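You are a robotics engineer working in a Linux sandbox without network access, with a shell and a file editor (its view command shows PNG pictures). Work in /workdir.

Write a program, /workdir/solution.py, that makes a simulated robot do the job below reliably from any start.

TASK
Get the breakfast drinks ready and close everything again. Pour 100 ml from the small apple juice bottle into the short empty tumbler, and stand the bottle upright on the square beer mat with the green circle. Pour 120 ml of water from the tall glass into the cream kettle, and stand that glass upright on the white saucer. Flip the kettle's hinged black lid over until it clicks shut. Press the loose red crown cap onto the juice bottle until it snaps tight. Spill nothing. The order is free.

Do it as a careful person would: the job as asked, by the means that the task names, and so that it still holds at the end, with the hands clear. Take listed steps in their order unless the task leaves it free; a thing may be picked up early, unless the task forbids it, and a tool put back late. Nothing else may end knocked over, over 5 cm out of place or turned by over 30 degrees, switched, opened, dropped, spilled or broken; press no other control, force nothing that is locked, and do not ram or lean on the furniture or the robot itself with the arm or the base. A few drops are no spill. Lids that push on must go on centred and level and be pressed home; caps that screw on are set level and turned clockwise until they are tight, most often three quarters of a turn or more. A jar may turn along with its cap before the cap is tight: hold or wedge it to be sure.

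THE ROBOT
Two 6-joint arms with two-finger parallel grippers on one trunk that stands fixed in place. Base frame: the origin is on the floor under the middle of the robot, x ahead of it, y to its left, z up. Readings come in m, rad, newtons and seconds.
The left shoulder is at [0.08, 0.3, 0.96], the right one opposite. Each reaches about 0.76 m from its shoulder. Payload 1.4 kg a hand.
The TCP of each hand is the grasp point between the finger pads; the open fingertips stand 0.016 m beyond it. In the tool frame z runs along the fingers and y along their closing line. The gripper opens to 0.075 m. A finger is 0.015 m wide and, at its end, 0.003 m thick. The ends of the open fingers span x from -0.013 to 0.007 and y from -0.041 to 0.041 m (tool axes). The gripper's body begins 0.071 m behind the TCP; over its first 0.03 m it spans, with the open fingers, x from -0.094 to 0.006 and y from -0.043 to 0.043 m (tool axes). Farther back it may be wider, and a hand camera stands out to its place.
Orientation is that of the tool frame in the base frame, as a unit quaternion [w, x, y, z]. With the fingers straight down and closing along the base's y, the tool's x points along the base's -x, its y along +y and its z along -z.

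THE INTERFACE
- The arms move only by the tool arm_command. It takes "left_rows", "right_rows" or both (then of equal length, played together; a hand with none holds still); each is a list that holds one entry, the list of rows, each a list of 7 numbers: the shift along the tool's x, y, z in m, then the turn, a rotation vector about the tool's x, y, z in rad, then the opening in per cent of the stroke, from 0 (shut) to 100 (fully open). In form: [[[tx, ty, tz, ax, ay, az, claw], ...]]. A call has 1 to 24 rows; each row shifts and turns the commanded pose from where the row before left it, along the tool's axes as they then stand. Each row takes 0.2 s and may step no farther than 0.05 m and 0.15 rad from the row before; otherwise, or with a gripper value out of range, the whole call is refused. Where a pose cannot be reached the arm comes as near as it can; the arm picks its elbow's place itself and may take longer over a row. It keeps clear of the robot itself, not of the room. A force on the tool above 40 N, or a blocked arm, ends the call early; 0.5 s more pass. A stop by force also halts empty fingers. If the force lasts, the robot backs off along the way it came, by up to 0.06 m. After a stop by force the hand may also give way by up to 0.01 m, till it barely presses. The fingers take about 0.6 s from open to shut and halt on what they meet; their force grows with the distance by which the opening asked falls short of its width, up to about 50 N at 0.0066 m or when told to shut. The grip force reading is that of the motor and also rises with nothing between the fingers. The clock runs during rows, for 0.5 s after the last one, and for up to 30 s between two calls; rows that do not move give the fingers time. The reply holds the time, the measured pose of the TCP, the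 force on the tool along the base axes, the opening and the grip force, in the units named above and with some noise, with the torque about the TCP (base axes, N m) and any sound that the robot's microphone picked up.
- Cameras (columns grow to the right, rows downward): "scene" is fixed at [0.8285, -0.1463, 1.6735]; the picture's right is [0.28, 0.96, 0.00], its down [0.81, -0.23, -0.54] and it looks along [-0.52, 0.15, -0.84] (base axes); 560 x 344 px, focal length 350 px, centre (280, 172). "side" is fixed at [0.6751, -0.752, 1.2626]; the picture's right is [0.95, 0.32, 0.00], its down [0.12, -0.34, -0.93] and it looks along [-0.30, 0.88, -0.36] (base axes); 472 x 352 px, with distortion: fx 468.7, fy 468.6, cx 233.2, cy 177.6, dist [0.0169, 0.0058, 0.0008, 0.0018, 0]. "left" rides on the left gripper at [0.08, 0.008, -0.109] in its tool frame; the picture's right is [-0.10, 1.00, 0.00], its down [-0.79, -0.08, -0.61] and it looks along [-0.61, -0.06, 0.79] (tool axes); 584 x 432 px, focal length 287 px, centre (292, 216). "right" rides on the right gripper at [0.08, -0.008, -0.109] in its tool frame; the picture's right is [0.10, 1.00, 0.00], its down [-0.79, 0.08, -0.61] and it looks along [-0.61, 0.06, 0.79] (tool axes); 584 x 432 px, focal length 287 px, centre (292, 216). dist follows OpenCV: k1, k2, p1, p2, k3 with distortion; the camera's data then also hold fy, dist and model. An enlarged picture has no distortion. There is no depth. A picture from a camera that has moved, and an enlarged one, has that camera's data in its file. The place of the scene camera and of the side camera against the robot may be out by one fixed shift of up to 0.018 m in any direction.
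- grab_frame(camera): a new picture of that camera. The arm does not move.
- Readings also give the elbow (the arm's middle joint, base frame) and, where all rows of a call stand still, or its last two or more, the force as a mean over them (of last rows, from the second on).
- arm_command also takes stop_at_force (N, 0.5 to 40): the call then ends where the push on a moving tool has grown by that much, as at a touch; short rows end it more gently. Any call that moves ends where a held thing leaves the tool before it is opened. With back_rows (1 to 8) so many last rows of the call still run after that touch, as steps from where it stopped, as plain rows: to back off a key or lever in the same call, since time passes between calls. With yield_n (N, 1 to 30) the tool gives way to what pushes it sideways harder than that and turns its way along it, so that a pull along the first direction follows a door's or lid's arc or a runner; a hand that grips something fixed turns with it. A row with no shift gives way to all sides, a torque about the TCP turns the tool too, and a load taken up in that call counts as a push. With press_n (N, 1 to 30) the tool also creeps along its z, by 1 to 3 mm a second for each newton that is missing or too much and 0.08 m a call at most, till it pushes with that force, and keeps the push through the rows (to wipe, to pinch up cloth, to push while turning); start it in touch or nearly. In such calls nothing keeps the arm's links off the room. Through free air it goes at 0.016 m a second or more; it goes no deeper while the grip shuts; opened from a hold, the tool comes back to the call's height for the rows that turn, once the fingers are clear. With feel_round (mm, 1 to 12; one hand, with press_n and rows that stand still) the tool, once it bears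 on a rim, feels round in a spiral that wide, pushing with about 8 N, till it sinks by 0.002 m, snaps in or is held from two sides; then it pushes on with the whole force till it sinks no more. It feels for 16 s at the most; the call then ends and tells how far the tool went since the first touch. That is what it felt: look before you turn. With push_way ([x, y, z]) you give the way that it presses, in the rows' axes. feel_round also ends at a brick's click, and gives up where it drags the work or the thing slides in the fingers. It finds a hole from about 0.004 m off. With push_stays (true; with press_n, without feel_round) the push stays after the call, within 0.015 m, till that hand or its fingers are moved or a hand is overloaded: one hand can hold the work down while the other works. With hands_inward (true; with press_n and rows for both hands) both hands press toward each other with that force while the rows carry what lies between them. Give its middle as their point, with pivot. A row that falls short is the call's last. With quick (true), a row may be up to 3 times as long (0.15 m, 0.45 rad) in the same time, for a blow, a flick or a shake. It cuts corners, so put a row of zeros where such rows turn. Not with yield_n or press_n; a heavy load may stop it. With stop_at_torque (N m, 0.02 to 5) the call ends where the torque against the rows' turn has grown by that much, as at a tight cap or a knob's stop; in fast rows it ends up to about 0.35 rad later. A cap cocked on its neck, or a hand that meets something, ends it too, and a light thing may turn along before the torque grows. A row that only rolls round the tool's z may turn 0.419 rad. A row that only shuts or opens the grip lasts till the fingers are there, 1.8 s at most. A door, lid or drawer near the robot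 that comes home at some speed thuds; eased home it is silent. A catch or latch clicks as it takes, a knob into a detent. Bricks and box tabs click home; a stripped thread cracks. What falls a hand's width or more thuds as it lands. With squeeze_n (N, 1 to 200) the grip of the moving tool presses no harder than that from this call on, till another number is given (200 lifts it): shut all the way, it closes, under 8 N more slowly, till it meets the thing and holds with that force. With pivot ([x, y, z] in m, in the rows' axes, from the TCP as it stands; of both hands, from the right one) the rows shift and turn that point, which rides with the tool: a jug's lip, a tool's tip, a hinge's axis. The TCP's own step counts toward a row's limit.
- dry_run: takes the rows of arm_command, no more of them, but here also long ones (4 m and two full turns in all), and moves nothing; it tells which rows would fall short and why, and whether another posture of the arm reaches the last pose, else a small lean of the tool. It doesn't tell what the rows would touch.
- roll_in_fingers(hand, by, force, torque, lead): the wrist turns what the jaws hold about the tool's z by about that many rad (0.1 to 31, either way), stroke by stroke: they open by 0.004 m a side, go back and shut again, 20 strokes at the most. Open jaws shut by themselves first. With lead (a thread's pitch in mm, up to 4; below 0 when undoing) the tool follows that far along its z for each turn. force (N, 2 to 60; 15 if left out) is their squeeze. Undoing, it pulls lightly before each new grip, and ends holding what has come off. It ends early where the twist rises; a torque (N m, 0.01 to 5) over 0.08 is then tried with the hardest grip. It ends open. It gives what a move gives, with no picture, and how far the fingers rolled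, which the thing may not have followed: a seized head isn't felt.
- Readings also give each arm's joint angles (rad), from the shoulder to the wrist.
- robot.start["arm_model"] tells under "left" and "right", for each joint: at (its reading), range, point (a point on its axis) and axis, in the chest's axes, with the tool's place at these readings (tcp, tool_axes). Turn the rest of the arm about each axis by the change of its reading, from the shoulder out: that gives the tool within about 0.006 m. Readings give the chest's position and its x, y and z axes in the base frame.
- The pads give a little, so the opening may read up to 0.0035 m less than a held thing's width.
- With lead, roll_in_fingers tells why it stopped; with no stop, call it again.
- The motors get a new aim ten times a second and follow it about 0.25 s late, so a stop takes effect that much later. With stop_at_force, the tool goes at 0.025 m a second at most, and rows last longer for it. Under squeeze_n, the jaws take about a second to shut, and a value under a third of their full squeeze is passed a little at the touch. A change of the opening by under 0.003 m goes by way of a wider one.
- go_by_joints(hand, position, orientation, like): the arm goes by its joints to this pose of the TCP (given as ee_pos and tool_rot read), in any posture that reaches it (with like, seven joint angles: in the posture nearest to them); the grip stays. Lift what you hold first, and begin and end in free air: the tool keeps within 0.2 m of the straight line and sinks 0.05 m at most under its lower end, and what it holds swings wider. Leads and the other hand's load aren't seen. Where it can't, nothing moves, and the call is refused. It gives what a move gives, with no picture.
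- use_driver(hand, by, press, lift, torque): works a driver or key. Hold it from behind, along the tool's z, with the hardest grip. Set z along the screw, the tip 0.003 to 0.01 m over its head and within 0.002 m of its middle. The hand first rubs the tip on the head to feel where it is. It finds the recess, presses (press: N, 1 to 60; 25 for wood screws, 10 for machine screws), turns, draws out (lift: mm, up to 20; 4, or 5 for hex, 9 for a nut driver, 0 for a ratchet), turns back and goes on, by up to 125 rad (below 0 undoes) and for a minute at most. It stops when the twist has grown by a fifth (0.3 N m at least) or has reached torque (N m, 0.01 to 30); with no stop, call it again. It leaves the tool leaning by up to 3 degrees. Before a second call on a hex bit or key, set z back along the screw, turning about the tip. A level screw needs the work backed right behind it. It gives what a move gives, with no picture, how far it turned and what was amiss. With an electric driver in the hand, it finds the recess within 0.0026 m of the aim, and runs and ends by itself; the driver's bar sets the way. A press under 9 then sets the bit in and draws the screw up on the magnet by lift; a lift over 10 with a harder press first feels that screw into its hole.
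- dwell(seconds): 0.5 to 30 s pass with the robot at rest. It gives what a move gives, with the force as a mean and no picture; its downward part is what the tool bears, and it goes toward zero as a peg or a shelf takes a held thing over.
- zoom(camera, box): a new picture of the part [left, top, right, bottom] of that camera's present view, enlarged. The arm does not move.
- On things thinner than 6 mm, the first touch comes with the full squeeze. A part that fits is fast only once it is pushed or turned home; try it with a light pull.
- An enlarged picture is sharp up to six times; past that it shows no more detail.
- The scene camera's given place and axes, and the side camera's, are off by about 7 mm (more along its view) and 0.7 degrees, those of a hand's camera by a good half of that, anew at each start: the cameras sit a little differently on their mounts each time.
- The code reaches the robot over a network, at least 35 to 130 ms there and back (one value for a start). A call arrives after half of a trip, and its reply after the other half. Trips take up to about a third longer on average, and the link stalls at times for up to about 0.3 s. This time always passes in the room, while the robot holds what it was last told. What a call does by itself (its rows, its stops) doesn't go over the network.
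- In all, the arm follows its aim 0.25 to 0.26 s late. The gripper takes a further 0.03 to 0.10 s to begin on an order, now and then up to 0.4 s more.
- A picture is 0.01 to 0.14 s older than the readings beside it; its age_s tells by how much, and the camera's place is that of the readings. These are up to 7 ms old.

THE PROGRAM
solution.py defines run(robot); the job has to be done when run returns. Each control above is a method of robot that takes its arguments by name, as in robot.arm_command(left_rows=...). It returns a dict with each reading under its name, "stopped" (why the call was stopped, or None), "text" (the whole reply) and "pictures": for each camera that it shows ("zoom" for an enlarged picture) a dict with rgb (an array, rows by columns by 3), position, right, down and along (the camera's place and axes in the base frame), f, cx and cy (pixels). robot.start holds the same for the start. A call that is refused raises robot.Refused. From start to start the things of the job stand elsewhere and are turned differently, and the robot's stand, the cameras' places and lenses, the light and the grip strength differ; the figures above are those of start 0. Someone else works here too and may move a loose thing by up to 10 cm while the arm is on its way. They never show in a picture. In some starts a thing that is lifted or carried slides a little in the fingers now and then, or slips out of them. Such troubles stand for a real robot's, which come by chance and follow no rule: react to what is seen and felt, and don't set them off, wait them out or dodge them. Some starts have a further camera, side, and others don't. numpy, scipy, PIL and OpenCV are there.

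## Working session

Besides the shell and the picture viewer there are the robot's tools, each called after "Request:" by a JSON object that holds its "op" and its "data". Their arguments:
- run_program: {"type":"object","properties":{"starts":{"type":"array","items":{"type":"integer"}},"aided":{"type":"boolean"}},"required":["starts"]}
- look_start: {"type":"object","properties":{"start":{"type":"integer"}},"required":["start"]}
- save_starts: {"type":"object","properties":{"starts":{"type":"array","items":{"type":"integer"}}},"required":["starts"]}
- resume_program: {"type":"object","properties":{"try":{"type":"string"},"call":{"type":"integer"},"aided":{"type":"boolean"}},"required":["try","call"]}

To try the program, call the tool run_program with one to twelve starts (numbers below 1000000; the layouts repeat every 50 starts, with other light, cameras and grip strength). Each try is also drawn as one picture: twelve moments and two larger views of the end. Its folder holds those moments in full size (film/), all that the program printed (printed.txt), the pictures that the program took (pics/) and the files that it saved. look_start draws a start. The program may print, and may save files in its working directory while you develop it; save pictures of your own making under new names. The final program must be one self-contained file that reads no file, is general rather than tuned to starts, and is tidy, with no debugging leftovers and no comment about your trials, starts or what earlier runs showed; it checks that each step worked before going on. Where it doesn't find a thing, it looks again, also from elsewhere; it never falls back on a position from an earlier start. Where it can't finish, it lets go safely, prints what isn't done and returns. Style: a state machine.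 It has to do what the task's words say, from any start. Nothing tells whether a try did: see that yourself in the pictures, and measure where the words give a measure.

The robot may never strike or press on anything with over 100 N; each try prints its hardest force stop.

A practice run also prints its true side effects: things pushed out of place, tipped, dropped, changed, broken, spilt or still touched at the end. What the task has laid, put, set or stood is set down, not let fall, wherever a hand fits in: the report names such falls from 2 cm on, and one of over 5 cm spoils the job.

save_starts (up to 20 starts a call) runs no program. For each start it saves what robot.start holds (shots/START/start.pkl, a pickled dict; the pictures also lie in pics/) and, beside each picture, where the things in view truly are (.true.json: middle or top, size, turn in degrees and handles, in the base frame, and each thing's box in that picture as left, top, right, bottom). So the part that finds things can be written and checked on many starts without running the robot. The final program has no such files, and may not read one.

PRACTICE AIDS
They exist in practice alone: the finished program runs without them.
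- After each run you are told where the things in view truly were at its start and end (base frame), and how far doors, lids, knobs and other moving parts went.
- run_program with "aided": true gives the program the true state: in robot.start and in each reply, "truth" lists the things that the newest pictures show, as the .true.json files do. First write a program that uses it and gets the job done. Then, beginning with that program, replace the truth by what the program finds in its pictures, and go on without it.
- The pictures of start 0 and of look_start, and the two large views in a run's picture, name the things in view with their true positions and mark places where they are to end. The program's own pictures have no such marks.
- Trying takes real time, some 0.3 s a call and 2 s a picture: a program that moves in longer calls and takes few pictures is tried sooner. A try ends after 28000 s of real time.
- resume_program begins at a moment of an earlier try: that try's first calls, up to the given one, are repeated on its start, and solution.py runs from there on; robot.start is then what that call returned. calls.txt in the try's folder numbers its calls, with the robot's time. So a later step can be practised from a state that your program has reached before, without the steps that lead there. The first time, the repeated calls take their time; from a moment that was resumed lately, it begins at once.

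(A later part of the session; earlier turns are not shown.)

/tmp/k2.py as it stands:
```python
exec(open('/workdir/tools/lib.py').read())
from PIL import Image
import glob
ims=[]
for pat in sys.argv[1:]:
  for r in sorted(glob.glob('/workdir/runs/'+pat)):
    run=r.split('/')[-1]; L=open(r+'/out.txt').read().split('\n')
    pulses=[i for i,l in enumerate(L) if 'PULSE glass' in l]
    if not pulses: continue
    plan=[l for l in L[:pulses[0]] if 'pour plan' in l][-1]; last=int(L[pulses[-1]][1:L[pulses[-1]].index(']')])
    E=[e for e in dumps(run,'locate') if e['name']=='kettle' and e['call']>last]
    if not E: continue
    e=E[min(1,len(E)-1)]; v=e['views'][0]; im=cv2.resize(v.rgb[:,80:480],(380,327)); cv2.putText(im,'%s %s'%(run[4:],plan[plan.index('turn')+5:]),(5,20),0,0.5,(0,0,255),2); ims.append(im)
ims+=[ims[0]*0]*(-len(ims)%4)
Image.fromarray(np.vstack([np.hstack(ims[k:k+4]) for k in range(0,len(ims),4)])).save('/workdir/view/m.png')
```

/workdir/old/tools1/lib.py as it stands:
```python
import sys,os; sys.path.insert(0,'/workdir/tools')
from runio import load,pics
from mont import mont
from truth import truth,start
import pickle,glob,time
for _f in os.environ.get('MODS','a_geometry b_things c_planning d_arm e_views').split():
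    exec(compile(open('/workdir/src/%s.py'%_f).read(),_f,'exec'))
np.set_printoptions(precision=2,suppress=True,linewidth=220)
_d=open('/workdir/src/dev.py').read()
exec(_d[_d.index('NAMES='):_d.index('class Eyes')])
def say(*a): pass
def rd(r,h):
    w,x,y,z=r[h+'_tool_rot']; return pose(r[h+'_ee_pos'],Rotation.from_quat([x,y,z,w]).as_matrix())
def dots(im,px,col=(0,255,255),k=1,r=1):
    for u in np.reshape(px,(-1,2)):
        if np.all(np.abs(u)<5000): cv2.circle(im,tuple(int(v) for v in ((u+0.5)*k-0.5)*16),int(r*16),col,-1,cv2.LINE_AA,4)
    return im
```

Request:
{"op": "run_program", "data": {"starts": [150,53,55,57,66,68,73,76,79,81,84,70]}}

```text
start 150: the program ran to its end; ended at 412 s after 294 calls; force stops 0; side effects: none; picture: runs/059_start150/film.png
truly, at the start (base frame, m): apple juice bottle middle [0.604, 0.117, 0.841], turned -54.0 degrees; whisky tumbler middle [0.471, 0.176, 0.79], turned 65.0 degrees; beer mat middle [0.256, 0.205, 0.747], turned -73.0 degrees; highball glass middle [0.52, -0.016, 0.821], turned -1.0 degrees; kettle middle [0.508, -0.222, 0.844], turned -166.0 degrees; left saucer middle [0.282, -0.064, 0.753], turned 93.0 degrees; kettle lid middle [0.488, -0.227, 1.002], turned to 81.8 degrees (shut 0.0, open 82.0); kettle switch middle [0.462, -0.134, 0.768], turned to 0.0 degrees (shut 0.0, open 14.0); crown cap middle [0.3, 0.06, 0.75], turned 90.0 degrees; table menu middle [0.77, 0.14, 0.816], turned -90.0 degrees
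truly, at the end (base frame, m): apple juice bottle middle [0.255, 0.206, 0.843], turned -10.0 degrees; whisky tumbler middle [0.471, 0.176, 0.79], turned 65.0 degrees; beer mat middle [0.256, 0.205, 0.747], turned -73.0 degrees; highball glass middle [0.278, -0.058, 0.827], turned 58.0 degrees; kettle middle [0.508, -0.222, 0.844], turned -166.0 degrees; left saucer middle [0.282, -0.064, 0.753], turned 93.0 degrees; kettle lid middle [0.536, -0.215, 0.945], turned to -0.0 degrees (shut 0.0, open 82.0); crown cap middle [0.255, 0.206, 0.938], turned 23.0 degrees
truly, parts that move: kettle lid turns from 0 (shut) to 82 (open) degrees: 81.8 at the start, -0 to 81.8 on the way, -0 at the end; kettle switch turns from 0 (shut) to 14 (open) degrees: 0 at the start, 0 to 0 on the way, 0 at the end
All done.
Poured 99 ml of 100 ml into the tumbler.
Poured 125 ml of 120 ml into the kettle.

start 53: the program ran to its end; ended at 481 s after 333 calls; force stops 0; side effects: none; picture: runs/059_start53/film.png
truly, at the start (base frame, m): apple juice bottle middle [0.581, 0.209, 0.841], turned -124.0 degrees; whisky tumbler middle [0.593, 0.385, 0.79], turned -1.0 degrees; beer mat middle [0.383, 0.319, 0.747], turned 109.0 degrees; highball glass middle [0.427, 0.112, 0.821], turned -32.0 degrees; kettle middle [0.544, -0.112, 0.844], turned -176.0 degrees; left saucer middle [0.316, -0.094, 0.753], turned 108.0 degrees; kettle lid middle [0.522, -0.114, 1.002], turned to 81.8 degrees (shut 0.0, open 82.0); crown cap middle [0.35, 0.16, 0.75], turned 90.0 degrees; kettle switch middle [0.514, -0.017, 0.768], turned to 0.0 degrees (shut 0.0, open 14.0); table menu middle [0.82, 0.24, 0.816], turned -90.0 degrees
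truly, at the end (base frame, m): apple juice bottle middle [0.387, 0.321, 0.843], turned -79.0 degrees; whisky tumbler middle [0.593, 0.385, 0.79], turned -1.0 degrees; beer mat middle [0.383, 0.319, 0.747], turned 109.0 degrees; highball glass middle [0.311, -0.093, 0.827], turned -2.0 degrees; kettle middle [0.544, -0.112, 0.844], turned -176.0 degrees; left saucer middle [0.316, -0.094, 0.753], turned 108.0 degrees; kettle lid middle [0.572, -0.111, 0.945], turned to -0.0 degrees (shut 0.0, open 82.0); crown cap middle [0.387, 0.321, 0.938], turned 120.0 degrees
truly, parts that move: kettle lid turns from 0 (shut) to 82 (open) degrees: 81.8 at the start, -0 to 81.8 on the way, -0 at the end; kettle switch turns from 0 (shut) to 14 (open) degrees: 0 at the start, 0 to 0 on the way, 0 at the end
All done.
Poured 97 ml of 100 ml into the tumbler.
Poured 121 ml of 120 ml into the kettle.

start 55: the program ran to its end; ended at 501 s after 338 calls; force stops 0; side effects: none; picture: runs/059_start55/film.png
truly, at the start (base frame, m): apple juice bottle middle [0.667, 0.086, 0.841], turned 19.0 degrees; whisky tumbler middle [0.694, 0.211, 0.79], turned -106.0 degrees; beer mat middle [0.486, 0.241, 0.747], turned -104.0 degrees; highball glass middle [0.537, 0.128, 0.821], turned 74.0 degrees; kettle middle [0.621, -0.121, 0.844], turned 128.0 degrees; left saucer middle [0.322, -0.082, 0.753], turned 18.0 degrees; kettle lid middle [0.607, -0.104, 1.002], turned to 81.8 degrees (shut 0.0, open 82.0); crown cap middle [0.35, 0.11, 0.75], turned 90.0 degrees; kettle switch middle [0.683, -0.043, 0.768], turned to 0.0 degrees (shut 0.0, open 14.0); table menu middle [0.82, 0.19, 0.816], turned -90.0 degrees
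truly, at the end (base frame, m): apple juice bottle middle [0.486, 0.24, 0.843], turned 28.0 degrees; whisky tumbler middle [0.694, 0.211, 0.79], turned -106.0 degrees; beer mat middle [0.486, 0.241, 0.747], turned -104.0 degrees; highball glass middle [0.318, -0.081, 0.827], turned 109.0 degrees; kettle middle [0.621, -0.121, 0.844], turned 128.0 degrees; left saucer middle [0.322, -0.082, 0.753], turned 17.0 degrees; kettle lid middle [0.637, -0.144, 0.945], turned to -0.0 degrees (shut 0.0, open 82.0); crown cap middle [0.486, 0.24, 0.938], turned 116.0 degrees
truly, parts that move: kettle lid turns from 0 (shut) to 82 (open) degrees: 81.8 at the start, -0 to 81.8 on the way, -0 at the end; kettle switch turns from 0 (shut) to 14 (open) degrees: 0 at the start, 0 to 0 on the way, 0 at the end
Trouble with the survey: the level in the bottle is not to be seen
All done.
Poured 104 ml of 100 ml into the tumbler.
Poured 121 ml of 120 ml into the kettle.

start 57: the program ran to its end; ended at 452 s after 315 calls; force stops 0; side effects: none; picture: runs/059_start57/film.png
truly, at the start (base frame, m): apple juice bottle middle [0.581, 0.233, 0.841], turned 47.0 degrees; whisky tumbler middle [0.777, 0.165, 0.79], turned 159.0 degrees; beer mat middle [0.382, 0.214, 0.747], turned 30.0 degrees; highball glass middle [0.515, 0.091, 0.821], turned 120.0 degrees; kettle middle [0.591, -0.15, 0.844], turned -174.0 degrees; left saucer middle [0.366, -0.145, 0.753], turned -170.0 degrees; kettle lid middle [0.569, -0.153, 1.002], turned to 81.8 degrees (shut 0.0, open 82.0); crown cap middle [0.4, 0.11, 0.75], turned 90.0 degrees; kettle switch middle [0.557, -0.056, 0.768], turned to 0.0 degrees (shut 0.0, open 14.0)
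truly, at the end (base frame, m): apple juice bottle middle [0.38, 0.212, 0.843], turned 11.0 degrees; whisky tumbler middle [0.777, 0.165, 0.79], turned 159.0 degrees; beer mat middle [0.382, 0.214, 0.747], turned 30.0 degrees; highball glass middle [0.363, -0.14, 0.827], turned 148.0 degrees; kettle middle [0.591, -0.15, 0.844], turned -174.0 degrees; left saucer middle [0.366, -0.145, 0.753], turned -170.0 degrees; kettle lid middle [0.619, -0.148, 0.945], turned to -0.0 degrees (shut 0.0, open 82.0)
truly, parts that move: kettle lid turns from 0 (shut) to 82 (open) degrees: 81.8 at the start, -0 to 81.8 on the way, -0 at the end; kettle switch turns from 0 (shut) to 14 (open) degrees: 0 at the start, 0 to 0 on the way, 0 at the end
Trouble with the cap: the bottle's mouth is not to be seen
Trouble with the cap: no free way for the left hand
Trouble with the cap: no free way for the left hand
Trouble with the cap: no free way for the left hand
Trouble with the cap: no free way for the left hand
Trouble with the cap: no free way for the left hand
Trouble with the cap: no free way for the left hand
Not done: cap
Poured 96 ml of 100 ml into the tumbler.
Poured 119 ml of 120 ml into the kettle.

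start 66: the program ran to its end; ended at 949 s after 622 calls; force stops 0; side effects: none; picture: runs/059_start66/film.png
truly, at the start (base frame, m): apple juice bottle middle [0.628, 0.191, 0.841], turned 27.0 degrees; whisky tumbler middle [0.582, 0.331, 0.79], turned -33.0 degrees; beer mat middle [0.354, 0.312, 0.747], turned 39.0 degrees; highball glass middle [0.432, 0.081, 0.821], turned -136.0 degrees; kettle middle [0.57, -0.066, 0.844], turned 179.0 degrees; left saucer middle [0.277, 0.003, 0.753], turned 40.0 degrees; kettle lid middle [0.548, -0.066, 1.002], turned to 81.8 degrees (shut 0.0, open 82.0); crown cap middle [0.3, 0.16, 0.75], turned 90.0 degrees; kettle switch middle [0.547, 0.031, 0.768], turned to 0.0 degrees (shut 0.0, open 14.0); table menu middle [0.77, 0.24, 0.816], turned -90.0 degrees; salt cellar middle [0.79, 0.12, 0.785], turned 90.0 degrees
truly, at the end (base frame, m): apple juice bottle middle [0.355, 0.312, 0.843], turned 82.0 degrees; whisky tumbler middle [0.582, 0.331, 0.79], turned -33.0 degrees; beer mat middle [0.354, 0.312, 0.747], turned 39.0 degrees; highball glass middle [0.277, 0.011, 0.828], turned -99.0 degrees; kettle middle [0.57, -0.066, 0.844], turned 179.0 degrees; left saucer middle [0.277, 0.004, 0.753], turned 40.0 degrees; kettle lid middle [0.598, -0.066, 0.945], turned to -0.0 degrees (shut 0.0, open 82.0); crown cap middle [0.355, 0.312, 0.938], turned -61.0 degrees
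truly, parts that move: kettle lid turns from 0 (shut) to 82 (open) degrees: 81.8 at the start, -0 to 81.8 on the way, -0 at the end; kettle switch turns from 0 (shut) to 14 (open) degrees: 0 at the start, 0 to 0 on the way, 0 at the end
Trouble with the glass: the glass slipped in the fingers
All done.
Poured 96 ml of 100 ml into the tumbler.
Poured 119 ml of 120 ml into the kettle.

start 68: the program ran to its end; ended at 457 s after 324 calls; force stops 0; side effects: none; picture: runs/059_start68/film.png
truly, at the start (base frame, m): apple juice bottle middle [0.711, 0.077, 0.841], turned -147.0 degrees; whisky tumbler middle [0.739, 0.274, 0.79], turned -124.0 degrees; beer mat middle [0.453, 0.306, 0.747], turned 37.0 degrees; highball glass middle [0.474, 0.08, 0.821], turned 174.0 degrees; kettle middle [0.629, -0.091, 0.844], turned -158.0 degrees; left saucer middle [0.369, -0.196, 0.753], turned -69.0 degrees; kettle lid middle [0.609, -0.099, 1.002], turned to 81.8 degrees (shut 0.0, open 82.0); crown cap middle [0.4, 0.11, 0.75], turned 90.0 degrees; kettle switch middle [0.571, -0.01, 0.768], turned to 0.0 degrees (shut 0.0, open 14.0)
truly, at the end (base frame, m): apple juice bottle middle [0.448, 0.305, 0.843], turned -120.0 degrees; whisky tumbler middle [0.739, 0.274, 0.79], turned -124.0 degrees; beer mat middle [0.453, 0.306, 0.747], turned 37.0 degrees; highball glass middle [0.368, -0.2, 0.827], turned -167.0 degrees; kettle middle [0.629, -0.091, 0.844], turned -158.0 degrees; left saucer middle [0.369, -0.196, 0.753], turned -69.0 degrees; kettle lid middle [0.655, -0.081, 0.945], turned to -0.0 degrees (shut 0.0, open 82.0); crown cap middle [0.448, 0.305, 0.938], turned 120.0 degrees
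truly, parts that move: kettle lid turns from 0 (shut) to 82 (open) degrees: 81.8 at the start, -0 to 81.8 on the way, -0 at the end; kettle switch turns from 0 (shut) to 14 (open) degrees: 0 at the start, 0 to 0 on the way, 0 at the end
All done.
Poured 105 ml of 100 ml into the tumbler.
Poured 133 ml of 120 ml into the kettle.

start 73: the program ran to its end; ended at 420 s after 298 calls; force stops 0; side effects: none; picture: runs/059_start73/film.png
truly, at the start (base frame, m): apple juice bottle middle [0.568, 0.011, 0.841], turned -124.0 degrees; whisky tumbler middle [0.512, 0.139, 0.79], turned 32.0 degrees; beer mat middle [0.34, 0.195, 0.747], turned 145.0 degrees; highball glass middle [0.448, -0.011, 0.821], turned -50.0 degrees; kettle middle [0.589, -0.194, 0.844], turned 171.0 degrees; left saucer middle [0.334, -0.168, 0.753], turned -100.0 degrees; kettle lid middle [0.567, -0.191, 1.002], turned to 81.8 degrees (shut 0.0, open 82.0); crown cap middle [0.35, 0.06, 0.75], turned 90.0 degrees; kettle switch middle [0.58, -0.095, 0.768], turned to 0.0 degrees (shut 0.0, open 14.0)
truly, at the end (base frame, m): apple juice bottle middle [0.344, 0.199, 0.843], turned -97.0 degrees; whisky tumbler middle [0.512, 0.139, 0.79], turned 31.0 degrees; beer mat middle [0.34, 0.195, 0.747], turned 145.0 degrees; highball glass middle [0.337, -0.17, 0.827], turned -1.0 degrees; kettle middle [0.589, -0.194, 0.844], turned 171.0 degrees; left saucer middle [0.334, -0.168, 0.753], turned -100.0 degrees; kettle lid middle [0.617, -0.199, 0.945], turned to -0.0 degrees (shut 0.0, open 82.0); crown cap middle [0.344, 0.199, 0.938], turned 110.0 degrees
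truly, parts that move: kettle lid turns from 0 (shut) to 82 (open) degrees: 81.8 at the start, -0 to 81.8 on the way, -0 at the end; kettle switch turns from 0 (shut) to 14 (open) degrees: 0 at the start, 0 to 0 on the way, 0 at the end
All done.
Poured 98 ml of 100 ml into the tumbler.
Poured 132 ml of 120 ml into the kettle.

start 76: the program ran to its end; ended at 594 s after 451 calls; force stops 0; side effects: none; picture: runs/059_start76/film.png
truly, at the start (base frame, m): apple juice bottle middle [0.446, 0.134, 0.841], turned 3.0 degrees; whisky tumbler middle [0.672, 0.265, 0.79], turned 84.0 degrees; beer mat middle [0.385, 0.263, 0.747], turned 76.0 degrees; highball glass middle [0.308, -0.049, 0.821], turned -128.0 degrees; kettle middle [0.538, -0.239, 0.844], turned 176.0 degrees; left saucer middle [0.288, -0.168, 0.753], turned 92.0 degrees; kettle lid middle [0.516, -0.237, 1.002], turned to 81.8 degrees (shut 0.0, open 82.0); kettle switch middle [0.521, -0.14, 0.768], turned to 0.0 degrees (shut 0.0, open 14.0); crown cap middle [0.3, 0.06, 0.75], turned 90.0 degrees; table menu middle [0.77, 0.14, 0.816], turned -90.0 degrees
truly, at the end (base frame, m): apple juice bottle middle [0.394, 0.257, 0.843], turned -13.0 degrees; whisky tumbler middle [0.672, 0.265, 0.79], turned 84.0 degrees; beer mat middle [0.385, 0.263, 0.747], turned 76.0 degrees; highball glass middle [0.289, -0.161, 0.827], turned 45.0 degrees; kettle middle [0.538, -0.239, 0.844], turned 176.0 degrees; left saucer middle [0.288, -0.168, 0.753], turned 92.0 degrees; kettle lid middle [0.566, -0.241, 0.945], turned to -0.0 degrees (shut 0.0, open 82.0); crown cap middle [0.394, 0.257, 0.938], turned -73.0 degrees
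truly, parts that move: kettle lid turns from 0 (shut) to 82 (open) degrees: 81.8 at the start, -0 to 81.8 on the way, -0 at the end; kettle switch turns from 0 (shut) to 14 (open) degrees: 0 at the start, 0 to 0 on the way, 0 at the end
Trouble with the cap: the cap does not snap on
Trouble with the glass: the glass slipped in the fingers
All done.
Poured 96 ml of 100 ml into the tumbler.
Poured 123 ml of 120 ml into the kettle.

start 79: the program ran to its end; ended at 436 s after 301 calls; force stops 0; side effects: none; picture: runs/059_start79/film.png
truly, at the start (base frame, m): apple juice bottle middle [0.602, 0.188, 0.841], turned -169.0 degrees; whisky tumbler middle [0.553, 0.284, 0.79], turned 91.0 degrees; beer mat middle [0.402, 0.234, 0.747], turned 163.0 degrees; highball glass middle [0.62, -0.028, 0.821], turned -14.0 degrees; kettle middle [0.561, -0.178, 0.844], turned 176.0 degrees; left saucer middle [0.31, -0.232, 0.753], turned 84.0 degrees; kettle lid middle [0.539, -0.176, 1.002], turned to 81.8 degrees (shut 0.0, open 82.0); crown cap middle [0.35, 0.06, 0.75], turned 90.0 degrees; kettle switch middle [0.544, -0.079, 0.768], turned to 0.0 degrees (shut 0.0, open 14.0)
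truly, at the end (base frame, m): apple juice bottle middle [0.401, 0.231, 0.843], turned 175.0 degrees; whisky tumbler middle [0.553, 0.284, 0.79], turned 91.0 degrees; beer mat middle [0.402, 0.234, 0.747], turned 163.0 degrees; highball glass middle [0.312, -0.231, 0.827], turned 62.0 degrees; kettle middle [0.561, -0.178, 0.844], turned 176.0 degrees; left saucer middle [0.31, -0.232, 0.753], turned 84.0 degrees; kettle lid middle [0.589, -0.18, 0.945], turned to -0.0 degrees (shut 0.0, open 82.0); crown cap middle [0.401, 0.231, 0.938], turned 4.0 degrees
truly, parts that move: kettle lid turns from 0 (shut) to 82 (open) degrees: 81.8 at the start, -0 to 81.8 on the way, -0 at the end; kettle switch turns from 0 (shut) to 14 (open) degrees: 0 at the start, 0 to 0 on the way, 0 at the end
All done.
Poured 103 ml of 100 ml into the tumbler.
Poured 115 ml of 120 ml into the kettle.

start 81: the program ran to its end; ended at 456 s after 300 calls; force stops 0; side effects: none; picture: runs/059_start81/film.png
truly, at the start (base frame, m): apple juice bottle middle [0.681, 0.274, 0.841], turned -139.0 degrees; whisky tumbler middle [0.603, 0.381, 0.79], turned -20.0 degrees; beer mat middle [0.42, 0.377, 0.747], turned -69.0 degrees; highball glass middle [0.602, 0.08, 0.821], turned 147.0 degrees; kettle middle [0.485, -0.142, 0.844], turned -177.0 degrees; left saucer middle [0.383, 0.036, 0.753], turned -94.0 degrees; kettle lid middle [0.463, -0.144, 1.002], turned to 81.8 degrees (shut 0.0, open 82.0); crown cap middle [0.4, 0.16, 0.75], turned 90.0 degrees; kettle switch middle [0.455, -0.047, 0.768], turned to 0.0 degrees (shut 0.0, open 14.0)
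truly, at the end (base frame, m): apple juice bottle middle [0.42, 0.375, 0.843], turned -154.0 degrees; whisky tumbler middle [0.603, 0.381, 0.79], turned -20.0 degrees; beer mat middle [0.42, 0.377, 0.747], turned -69.0 degrees; highball glass middle [0.382, 0.038, 0.827], turned -173.0 degrees; kettle middle [0.485, -0.142, 0.844], turned -177.0 degrees; left saucer middle [0.383, 0.036, 0.753], turned -94.0 degrees; kettle lid middle [0.513, -0.141, 0.945], turned to -0.0 degrees (shut 0.0, open 82.0); crown cap middle [0.42, 0.375, 0.938], turned 154.0 degrees
truly, parts that move: kettle lid turns from 0 (shut) to 82 (open) degrees: 81.8 at the start, -0 to 81.8 on the way, -0 at the end; kettle switch turns from 0 (shut) to 14 (open) degrees: 0 at the start, 0 to 0 on the way, 0 at the end
All done.
Poured 99 ml of 100 ml into the tumbler.
Poured 120 ml of 120 ml into the kettle.

start 84: the program ran to its end; ended at 446 s after 322 calls; force stops 0; side effects: none; picture: runs/059_start84/film.png
truly, at the start (base frame, m): apple juice bottle middle [0.599, 0.041, 0.841], turned -55.0 degrees; whisky tumbler middle [0.533, 0.316, 0.79], turned -102.0 degrees; beer mat middle [0.392, 0.234, 0.747], turned 153.0 degrees; highball glass middle [0.362, 0.033, 0.821], turned 136.0 degrees; kettle middle [0.595, -0.095, 0.844], turned -178.0 degrees; left saucer middle [0.319, -0.184, 0.753], turned -4.0 degrees; kettle lid middle [0.573, -0.096, 1.002], turned to 81.8 degrees (shut 0.0, open 82.0); crown cap middle [0.35, 0.11, 0.75], turned 90.0 degrees; kettle switch middle [0.568, 0.001, 0.768], turned to 0.0 degrees (shut 0.0, open 14.0); table menu middle [0.82, 0.19, 0.816], turned -90.0 degrees
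truly, at the end (base frame, m): apple juice bottle middle [0.391, 0.232, 0.843], turned -76.0 degrees; whisky tumbler middle [0.533, 0.316, 0.79], turned -102.0 degrees; beer mat middle [0.392, 0.234, 0.747], turned 153.0 degrees; highball glass middle [0.318, -0.18, 0.827], turned 156.0 degrees; kettle middle [0.595, -0.095, 0.844], turned -178.0 degrees; left saucer middle [0.319, -0.184, 0.753], turned -4.0 degrees; kettle lid middle [0.623, -0.095, 0.945], turned to -0.0 degrees (shut 0.0, open 82.0); crown cap middle [0.391, 0.232, 0.938], turned 159.0 degrees
truly, parts that move: kettle lid turns from 0 (shut) to 82 (open) degrees: 81.8 at the start, -0 to 81.8 on the way, -0 at the end; kettle switch turns from 0 (shut) to 14 (open) degrees: 0 at the start, 0 to 0 on the way, 0 at the end
All done.
Poured 101 ml of 100 ml into the tumbler.
Poured 122 ml of 120 ml into the kettle.

start 70: the program ran to its end; ended at 397 s after 269 calls; force stops 0; side effects: none; picture: runs/059_start70/film.png
truly, at the start (base frame, m): apple juice bottle middle [0.451, 0.236, 0.841], turned 87.0 degrees; whisky tumbler middle [0.605, 0.25, 0.79], turned 67.0 degrees; beer mat middle [0.336, 0.315, 0.747], turned -144.0 degrees; highball glass middle [0.48, 0.051, 0.821], turned 131.0 degrees; kettle middle [0.64, -0.093, 0.844], turned -103.0 degrees; left saucer middle [0.323, -0.026, 0.753], turned -5.0 degrees; kettle lid middle [0.636, -0.114, 1.002], turned to 81.8 degrees (shut 0.0, open 82.0); crown cap middle [0.35, 0.11, 0.75], turned 90.0 degrees; kettle switch middle [0.541, -0.095, 0.768], turned to 0.0 degrees (shut 0.0, open 14.0)
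truly, at the end (base frame, m): apple juice bottle middle [0.334, 0.318, 0.843], turned 141.0 degrees; whisky tumbler middle [0.605, 0.25, 0.79], turned 67.0 degrees; beer mat middle [0.336, 0.315, 0.747], turned -144.0 degrees; highball glass middle [0.318, -0.022, 0.827], turned 143.0 degrees; kettle middle [0.64, -0.093, 0.844], turned -103.0 degrees; left saucer middle [0.323, -0.026, 0.753], turned -5.0 degrees; kettle lid middle [0.647, -0.065, 0.945], turned to -0.0 degrees (shut 0.0, open 82.0); crown cap middle [0.334, 0.318, 0.938], turned 127.0 degrees
truly, parts that move: kettle lid turns from 0 (shut) to 82 (open) degrees: 81.8 at the start, -0 to 81.8 on the way, -0 at the end; kettle switch turns from 0 (shut) to 14 (open) degrees: 0 at the start, 0 to 0 on the way, 0 at the end
All done.
Poured 102 ml of 100 ml into the tumbler.
Poured 121 ml of 120 ml into the kettle.
```

```bash
cd /workdir; sed -n '/STATE take_cap/,$p' runs/059_start57/out.txt | grep -vE "presence|locate (kettle|tumbler|glass)" | cut -c1-200 | head -60
```

```text
[129] STATE take_cap cap t 209.1
[130]       locate cap  ['scene'] reach 0.035 moved [0.6, 0.6, 0.0] q 0.94 seen 1.00 err None
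[134]       locate bottle  ['scene'] reach 0.035 moved [-6.2, 0.0, 0.0] q 0.63 seen 1.00 err None
[134]    cap plan left [11.8] pitch 0
[138]       locate cap  ['scene', 'left'] reach 0.035 moved [2.0, -3.4, 0.0] q 0.62 seen 2.00 err None
[141]       locate cap  ['scene', 'left'] reach 0.035 moved [0.6, 0.6, 0.0] q 0.60 seen 2.00 err None
[142]       locate cap  ['left'] reach 0.012 moved [2.0, -4.4, 0.0] q 0.75 seen 0.94 err None
[145]    grasp cap width 0.0284 tool err [-1.5, 2.1, 1.6]
[146]       cap in hand  [6.2, -0.6, 0.0] q 0.55 grip [-9.5, -0.6, 16.0] err None
[147] STATE carry_cap cap t 226.6
[152]       locate bottle  ['scene', 'left'] reach 0.035 moved [-2.0, 0.0, 0.0] q 0.55 seen 1.98 err None
[153]       cap in hand  [-0.0, 0.2, -5.0] q 0.50 grip [-9.5, -0.4, 21.0] err None
[153] STATE aim_cap cap t 237.1
[154]       lower 0.032 model [1.1, -0.3, 34.4] true cap-mouth None
[155]       mouth  [-0.2, 0.8, 0.0] q 0.57 err None cap err None
[156]       lower 0.022 model [-1.0, 1.6, 19.9] true cap-mouth None
[157]       mouth  [0.4, 0.6, 0.0] q 0.65 err None cap err None
[158]       lower 0.014 model [0.3, 0.3, 15.8] true cap-mouth None
[159]       lower 0.009 model [-0.0, 0.2, 9.4] true cap-mouth None
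[160]       lower 0.005 model [0.2, -0.8, 4.6] true cap-mouth None
[161]       lower 0.003 model [-0.4, -0.0, 1.9] true cap-mouth None
[161] STATE press_cap cap t 245.5
[162]       lower -0.006 model [0.3, 0.3, -4.7] true cap-mouth None
[163]       press 2 model [-0.6, 0.0, -2.0] true cap-mouth None
[164]       press 4 model [-0.5, 0.3, -1.8] true cap-mouth None
[165]       press 6 model [-0.5, 0.2, -1.7] true cap-mouth None
[166]       press 8 model [-0.4, 0.2, -1.5] true cap-mouth None
[167]       press 10 model [-0.3, -0.4, -1.3] true cap-mouth None
[168]       press 12 model [-0.2, -0.2, -0.8] true cap-mouth None
[171]       cap in hand  [0.0, 0.2, -0.0] q 0.51 grip [-9.5, -0.2, 21.0] err None
[171] STATE aim_cap cap t 260.9
[172]       lower 0.032 model [1.6, -0.0, 33.9] true cap-mouth None
[173]       mouth  [-0.6, 1.4, 0.0] q 0.50 err None cap err None
[174]       lower 0.022 model [-0.5, -0.3, 19.6] true cap-mouth None
[175]       mouth  [-0.2, 1.0, 0.0] q 0.56 err None cap err None
[176]       lower 0.014 model [-0.3, -0.4, 13.0] true cap-mouth None
[177]       lower 0.009 model [-0.7, -0.2, 8.4] true cap-mouth None
[178]       lower 0.005 model [-0.1, -0.1, 6.4] true cap-mouth None
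[179]       lower 0.003 model [-0.4, -0.1, 3.7] true cap-mouth None
[179] STATE press_cap cap t 268.4
[180]       lower -0.006 model [1.1, 0.2, -2.2] true cap-mouth None
[181]       press 2 model [0.3, -0.0, 0.1] true cap-mouth None
[182]       press 4 model [0.3, -0.3, 0.3] true cap-mouth None
[183]       press 6 model [0.2, -0.8, 0.3] true cap-mouth None
[184]       press 8 model [0.6, -0.1, 0.9] true cap-mouth None
[185]       press 10 model [0.6, -1.6, 0.9] true cap-mouth None
[186]       press 12 model [0.7, -1.4, 1.1] true cap-mouth None
[189]       cap in hand  [0.0, -0.8, -0.0] q 0.54 grip [-9.5, -1.0, 21.0] err None
[189] STATE aim_cap cap t 284.1
[190]       lower 0.032 model [0.6, 0.5, 35.7] true cap-mouth None
[191]       mouth  [-0.6, -1.4, -0.0] q 0.41 err None cap err None
[191] TROUBLE Trouble("the bottle's mouth is not to be seen") 
[191] STATE recover cap t 285.8
[192] TROUBLE Trouble('no free way for the left hand') 
[192] STATE recover cap t 287.6
[193] TROUBLE Trouble('no free way for the left hand') 
[193] STATE recover cap t 289.4
[194] TROUBLE Trouble('no free way for the left hand') 
[194] STATE recover cap t 291.2
[195] TROUBLE Trouble('no free way for the left hand') 
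```

```bash
cd /workdir; for s in 68 73 79 150; do echo == $s; grep -E "plan glass|PULSE glass|POURED glass|CHECKED glass|level glass|grip glass|  ready" runs/059_start$s/out.txt | cut -c1-150; done
```

```text
== 68
[45]       level glass  ['scene', 'right'] 0.0988 195.7 ml q 0.79 seen 2.00 rival 0.52
[50]    plan glass right [22.2] [4.9, 0.0, 109.1] pitch 10
[70]       grip glass  swing 2 slide 0 q 0.68 seen 0.85 err None
[82]    ready: tool err [1.2, -0.5, -2.9] tilt miss 0.24 true err None
[82]    PULSE glass start 54.0 peak 79.01 rows 23 error 0.00 expect 90.0 from 195.7
[85]       grip glass  swing -2 slide 0 q 0.60 seen 0.92 err None
[87]       level glass  ['scene'] 0.0660 118.7 ml q 0.67 seen 0.85 rival 0.47
[87]    POURED glass 77.0 (expected 79.2) error now -0.20
[101]    ready: tool err [0.3, -0.0, -0.9] tilt miss -0.02 true err None
[101]    PULSE glass start 64.4 peak 82.52 rows 15 error -0.20 expect 43.0 from 118.7
[104]       grip glass  swing 0 slide 0 q 0.44 seen 0.91 err None
[106]       level glass  ['scene'] 0.0418 63.2 ml q 0.62 seen 1.00 rival 0.55
[106]    POURED glass 132.6 (expected 124.5) error now 0.17
[111]       grip glass  swing -2 slide 0 q 0.59 seen 0.88 err None
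[135]       level glass  ['scene', 'right', 'left'] 0.0413 62.0 ml q 0.71 seen 3.00 rival 0.49
[135]    CHECKED glass 133.6894533654369 was 132.6
[184]    ready: tool err [0.8, -0.6, 4.4] tilt miss 0.14 true err None
[213]    ready: tool err [-0.4, -0.3, 0.8] tilt miss 0.05 true err None
== 73
[43]       level glass  ['scene', 'right'] 0.0988 195.7 ml q 0.77 seen 2.00 rival 0.31
[48]    plan glass right [22.1] [4.9, 0.0, 109.1] pitch 10
[63]       grip glass  swing 0 slide 0 q 0.68 seen 0.85 err None
[75]    ready: tool err [-0.2, 0.9, -3.2] tilt miss -0.06 true err None
[75]    PULSE glass start 54.0 peak 79.01 rows 23 error 0.00 expect 90.0 from 195.7
[78]       grip glass  swing -2 slide 0 q 0.62 seen 0.65 err None
[80]       level glass  ['scene'] 0.0633 112.3 ml q 0.60 seen 1.00 rival 0.32
[80]    POURED glass 83.4 (expected 84.8) error now -0.13
[94]    ready: tool err [0.6, 0.1, -0.1] tilt miss 0.06 true err None
[94]    PULSE glass start 65.0 peak 82.40 rows 14 error -0.13 expect 36.6 from 112.3
[97]       grip glass  swing -6 slide 0 q 0.58 seen 0.69 err None
[99]       level glass  ['scene'] 0.0420 63.7 ml q 0.69 seen 1.00 rival 0.23
[99]    POURED glass 132.0 (expected 112.1) error now 0.86
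[104]       grip glass  swing -4 slide 0 q 0.51 seen 0.82 err None
[126]       level glass  ['scene', 'left', 'right'] 0.0423 64.3 ml q 0.72 seen 2.57 rival 0.54
[126]    CHECKED glass 131.42427302570985 was 132.0
[175]    ready: tool err [0.1, 0.5, 0.4] tilt miss 0.28 true err None
[193]    ready: tool err [0.0, -0.1, -0.6] tilt miss 0.02 true err None
[211]    ready: tool err [-1.8, 0.5, -0.0] tilt miss 0.16 true err None
== 79
[46]       level glass  ['scene', 'left'] 0.0983 194.5 ml q 0.76 seen 1.00 rival 0.26
[51]    plan glass right [18.2] [4.5, 0.0, 92.9] pitch 25
[69]       grip glass  swing 0 slide 0 q 0.68 seen 0.85 err None
[80]    ready: tool err [0.3, -0.4, -0.9] tilt miss -0.10 true err None
[80]    PULSE glass start 54.0 peak 79.13 rows 23 error 0.00 expect 90.0 from 194.5
[83]       grip glass  swing -6 slide 0 q 0.67 seen 0.83 err None
[85]       level glass  ['scene'] 0.0648 115.8 ml q 0.75 seen 0.83 rival 0.39
[85]    POURED glass 78.7 (expected 70.0) error now 0.80
[98]    ready: tool err [0.4, -1.1, -0.6] tilt miss -0.04 true err None
[98]    PULSE glass start 63.7 peak 81.92 rows 14 error 0.80 expect 41.3 from 115.8
[101]       grip glass  swing -8 slide 0 q 0.70 seen 0.79 err None
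[103]       level glass  ['scene'] 0.0490 79.6 ml q 0.72 seen 0.90 rival 0.59
[103]    POURED glass 114.9 (expected 114.0) error now 0.85
[108]       grip glass  swing -8 slide 0 q 0.63 seen 0.71 err None
[132]       level glass  ['scene', 'right', 'left'] 0.0493 80.2 ml q 0.73 seen 3.00 rival 0.46
[132]    CHECKED glass 114.31667523501257 was 114.9
[184]    ready: tool err [0.2, 0.1, -0.9] tilt miss -0.11 true err None
[209]    ready: tool err [-0.4, -0.6, 0.2] tilt miss 0.24 true err None
== 150
[43]       level glass  ['scene', 'left'] 0.0993 196.9 ml q 0.78 seen 1.00 rival 0.39
[48]    plan glass right [23.5] [4.9, 0.0, 109.1] pitch 10
[63]       grip glass  swing 0 slide 0 q 0.67 seen 0.84 err None
[74]    ready: tool err [-1.0, 0.6, -0.6] tilt miss 0.08 true err None
[74]    PULSE glass start 54.0 peak 78.88 rows 23 error 0.00 expect 90.0 from 196.9
[77]       grip glass  swing 0 slide 0 q 0.59 seen 0.91 err None
[79]       level glass  ['scene'] 0.0608 106.6 ml q 0.68 seen 0.85 rival 0.65
[79]    POURED glass 90.3 (expected 90.0) error now 0.03
[93]    ready: tool err [-0.4, 0.0, -0.0] tilt miss 0.42 true err None
[93]    PULSE glass start 65.5 peak 82.50 rows 12 error 0.03 expect 29.7 from 106.6
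[96]       grip glass  swing 0 slide 0 q 0.60 seen 0.91 err None
[98]       level glass  ['scene'] 0.0458 72.2 ml q 0.66 seen 0.89 rival 0.75
[98]    POURED glass 124.7 (expected 120.0) error now 0.29
[103]       grip glass  swing 0 slide 0 q 0.59 seen 0.91 err None
[127]       level glass  ['scene', 'right', 'left'] 0.0458 72.2 ml q 0.64 seen 3.00 rival 0.71
[127]    CHECKED glass 124.67343329937364 was 124.7
[177]    ready: tool err [1.1, -0.9, 0.5] tilt miss 0.16 true err None
[205]    ready: tool err [-0.3, -0.2, -0.3] tilt miss -0.13 true err None
```

```bash
cd /workdir; sed -n '/^\[70\]/,/^\[106\]/p' runs/059_start68/out.txt | grep -vE "presence|locate" | cut -c1-190; echo; sed -n '/^\[63\]/,/^\[99\]/p' runs/059_start73/out.txt | grep -vE "presence|locate" | cut -c1-190; for s in 53 55 57 66 76 81 84 70; do echo == $s; grep -E "plan glass|POURED glass|CHECKED glass|grip glass|TROUBLE" runs/059_start$s/out.txt | cut -c1-70 | sed -E 's/ +/ /g; s/ slide 0 q.*//; s/grip glass //; s/POURED glass/P/' | tr '\n' ';'; echo; done
```

```text
[70]       grip glass  swing 2 slide 0 q 0.68 seen 0.85 err None
[70] STATE carry_to_receiver glass t 137.4
[73]    pour plan [21.0] way/turn [-64.  72.] [146.8, 3.5]
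[74] STATE pour_pulse glass t 143.5
[76]    REPLY arm_command stopped in row 12 (right hand): the arm was blocked; the commanded pose is now the measured one ['stopped in row 12 (right hand): the arm was blocked; the commanded
[81]    before ready: tool err [0.6, 1.5, -3.6] tilt miss -0.21
[82]    ready: tool err [1.2, -0.5, -2.9] tilt miss 0.24 true err None
[82]    PULSE glass start 54.0 peak 79.01 rows 23 error 0.00 expect 90.0 from 195.7
[85]       grip glass  swing -2 slide 0 q 0.60 seen 0.92 err None
[87]       level glass  ['scene'] 0.0660 118.7 ml q 0.67 seen 0.85 rival 0.47
[87]    POURED glass 77.0 (expected 79.2) error now -0.20
[87] STATE carry_to_receiver glass t 161.3
[90]    pour plan [20.2] way/turn [ 92. -73.] [148.9, -5.9]
[91] STATE pour_pulse glass t 165.9
[100]    before ready: tool err [-1.0, -1.0, 2.2] tilt miss -0.22
[101]    ready: tool err [0.3, -0.0, -0.9] tilt miss -0.02 true err None
[101]    PULSE glass start 64.4 peak 82.52 rows 15 error -0.20 expect 43.0 from 118.7
[104]       grip glass  swing 0 slide 0 q 0.44 seen 0.91 err None
[106]       level glass  ['scene'] 0.0418 63.2 ml q 0.62 seen 1.00 rival 0.55

[63]       grip glass  swing 0 slide 0 q 0.68 seen 0.85 err None
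[63] STATE carry_to_receiver glass t 136.1
[66]    pour plan [22.0] way/turn [106. -72.] [143.2, -9.4]
[68] STATE pour_pulse glass t 145.2
[74]    before ready: tool err [0.9, -0.2, 0.8] tilt miss 0.03
[75]    ready: tool err [-0.2, 0.9, -3.2] tilt miss -0.06 true err None
[75]    PULSE glass start 54.0 peak 79.01 rows 23 error 0.00 expect 90.0 from 195.7
[78]       grip glass  swing -2 slide 0 q 0.62 seen 0.65 err None
[80]       level glass  ['scene'] 0.0633 112.3 ml q 0.60 seen 1.00 rival 0.32
[80]    POURED glass 83.4 (expected 84.8) error now -0.13
[80] STATE carry_to_receiver glass t 162.3
[83]    pour plan [21.5] way/turn [103. -73.] [148.2, -4.6]
[84] STATE pour_pulse glass t 165.6
[93]    before ready: tool err [1.3, -0.1, -0.8] tilt miss -0.08
[94]    ready: tool err [0.6, 0.1, -0.1] tilt miss 0.06 true err None
[94]    PULSE glass start 65.0 peak 82.40 rows 14 error -0.13 expect 36.6 from 112.3
[97]       grip glass  swing -6 slide 0 q 0.58 seen 0.69 err None
[99]       level glass  ['scene'] 0.0420 63.7 ml q 0.69 seen 1.00 rival 0.23
== 53
[52] plan glass right [23.1] [4.9, 0.0, 109.1] pitch 10;[67] swing 0;[81] swing -2;[83] P 90.8 (expected 90.0) error now 0.08;[100] swing 0;[102] P 120.6 (expected 120.0) error now 0.11;[107] swing 0;[139] CHECKED glass 122.31475323440836 was 120.6;
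== 55
[47] TROUBLE Trouble('the level in the bottle is not to be seen') ;[91] plan glass right [24.4] [4.9, 0.0, 109.1] pitch 10;[106] swing 0;[121] swing 0;[123] P 93.2 (expected 90.0) error now 0.29;[140] swing 0;[142] P 121.8 (expected 120.0) error now 0.39;[147] swing -2;[169] CHECKED glass 119.52517662580283 was 121.8;
== 57
[191] TROUBLE Trouble("the bottle's mouth is not to be seen") ;[192] TROUBLE Trouble('no free way for the left hand') ;[193] TROUBLE Trouble('no free way for the left hand') ;[194] TROUBLE Trouble('no free way for the left hand') ;[195] TROUBLE Trouble('no free way for the left hand') ;[196] TROUBLE Trouble('no free way for the left hand') ;[197] TROUBLE Trouble('no free way for the left hand') ;[216] plan glass right [22.9] [4.9, 0.0, 109.1] pitch 10;[235] swing 0;[249] swing -2;[251] P 88.6 (expected 90.0) error now -0.13;[268] swing -2;[270] P 119.0 (expected 120.0) error now -0.18;[275] swing 0;[297] CHECKED glass 119.52517662580283 was 119.0;
== 66
[176] plan glass right [22.5] [4.9, 0.0, 109.1] pitch 10;[199] TROUBLE Trouble('the glass slipped in the fingers') ;[216] plan glass right [22.5] [4.9, 0.0, 109.1] pitch 10;[240] swing 0;[276] swing 0;[284] swing 0;[289] P 86.8 (expected 90.0) error now -0.29;[314] swing 0;[322] swing 0;[344] swing 0;[380] P 108.7 (expected 120.0) error now -0.91;[381] plan glass right [22.7] [4.9, 0.0, 109.1] pitch 10;[407] swing 4;[433] swing 0;[441] swing 2;[480] P 111.5 (expected 120.0) error now -1.88;[481] plan glass right [22.7] [4.9, 0.0, 109.1] pitch 10;[504] plan glass right [22.7] [4.9, 0.0, 109.1] pitch 10;[527] swing 12;[553] swing 0;[560] swing 16;[591] P 119.5 (expected 120.5) error now -1.98;[600] CHECKED glass 119.49783059639466 was 119.5;
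== 76
[243] TROUBLE Trouble('the cap does not snap on') ;[319] plan glass right [18.4] [4.5, 0.0, 92.9] pitch 25;[334] TROUBLE Trouble('the glass slipped in the fingers') ;[351] plan glass right [14.7] [4.5, 0.0, 92.9] pitch 25;[367] swing 0;[381] swing 0;[383] P 94.9 (expected 90.0) error now 0.44;[400] swing 0;[402] P 122.9 (expected 120.0) error now 0.62;[407] swing 0;[429] CHECKED glass 123.45169968748458 was 122.9;
== 81
[199] plan glass right [23.3] [4.9, 0.0, 109.1] pitch 10;[216] swing 0;[230] swing 0;[232] P 93.7 (expected 90.0) error now 0.34;[249] swing 0;[251] P 120.6 (expected 120.0) error now 0.37;[256] swing 0;[278] CHECKED glass 119.44325944140382 was 120.6;
== 84
[221] plan glass right [20.2] [4.7, 0.0, 78.3] pitch 20;[238] swing 0;[252] swing 2;[254] P 87.4 (expected 95.3) error now -0.72;[271] swing 2;[273] P 124.0 (expected 120.0) error now -0.51;[278] swing 0;[300] CHECKED glass 120.06704835624244 was 124.0;
== 70
[48] plan glass right [22.9] [4.9, 0.0, 109.1] pitch 10;[62] swing 0;[76] swing 0;[78] P 82.8 (expected 90.0) error now -0.66;[95] swing 0;[97] P 121.2 (expected 120.0) error now -0.60;[102] swing 0;[124] CHECKED glass 121.77409932740309 was 121.2;
```

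```bash
cd /workdir; OMP_NUM_THREADS=1 python3 /tmp/k2.py '059_*'
```

```text
(no output)
```

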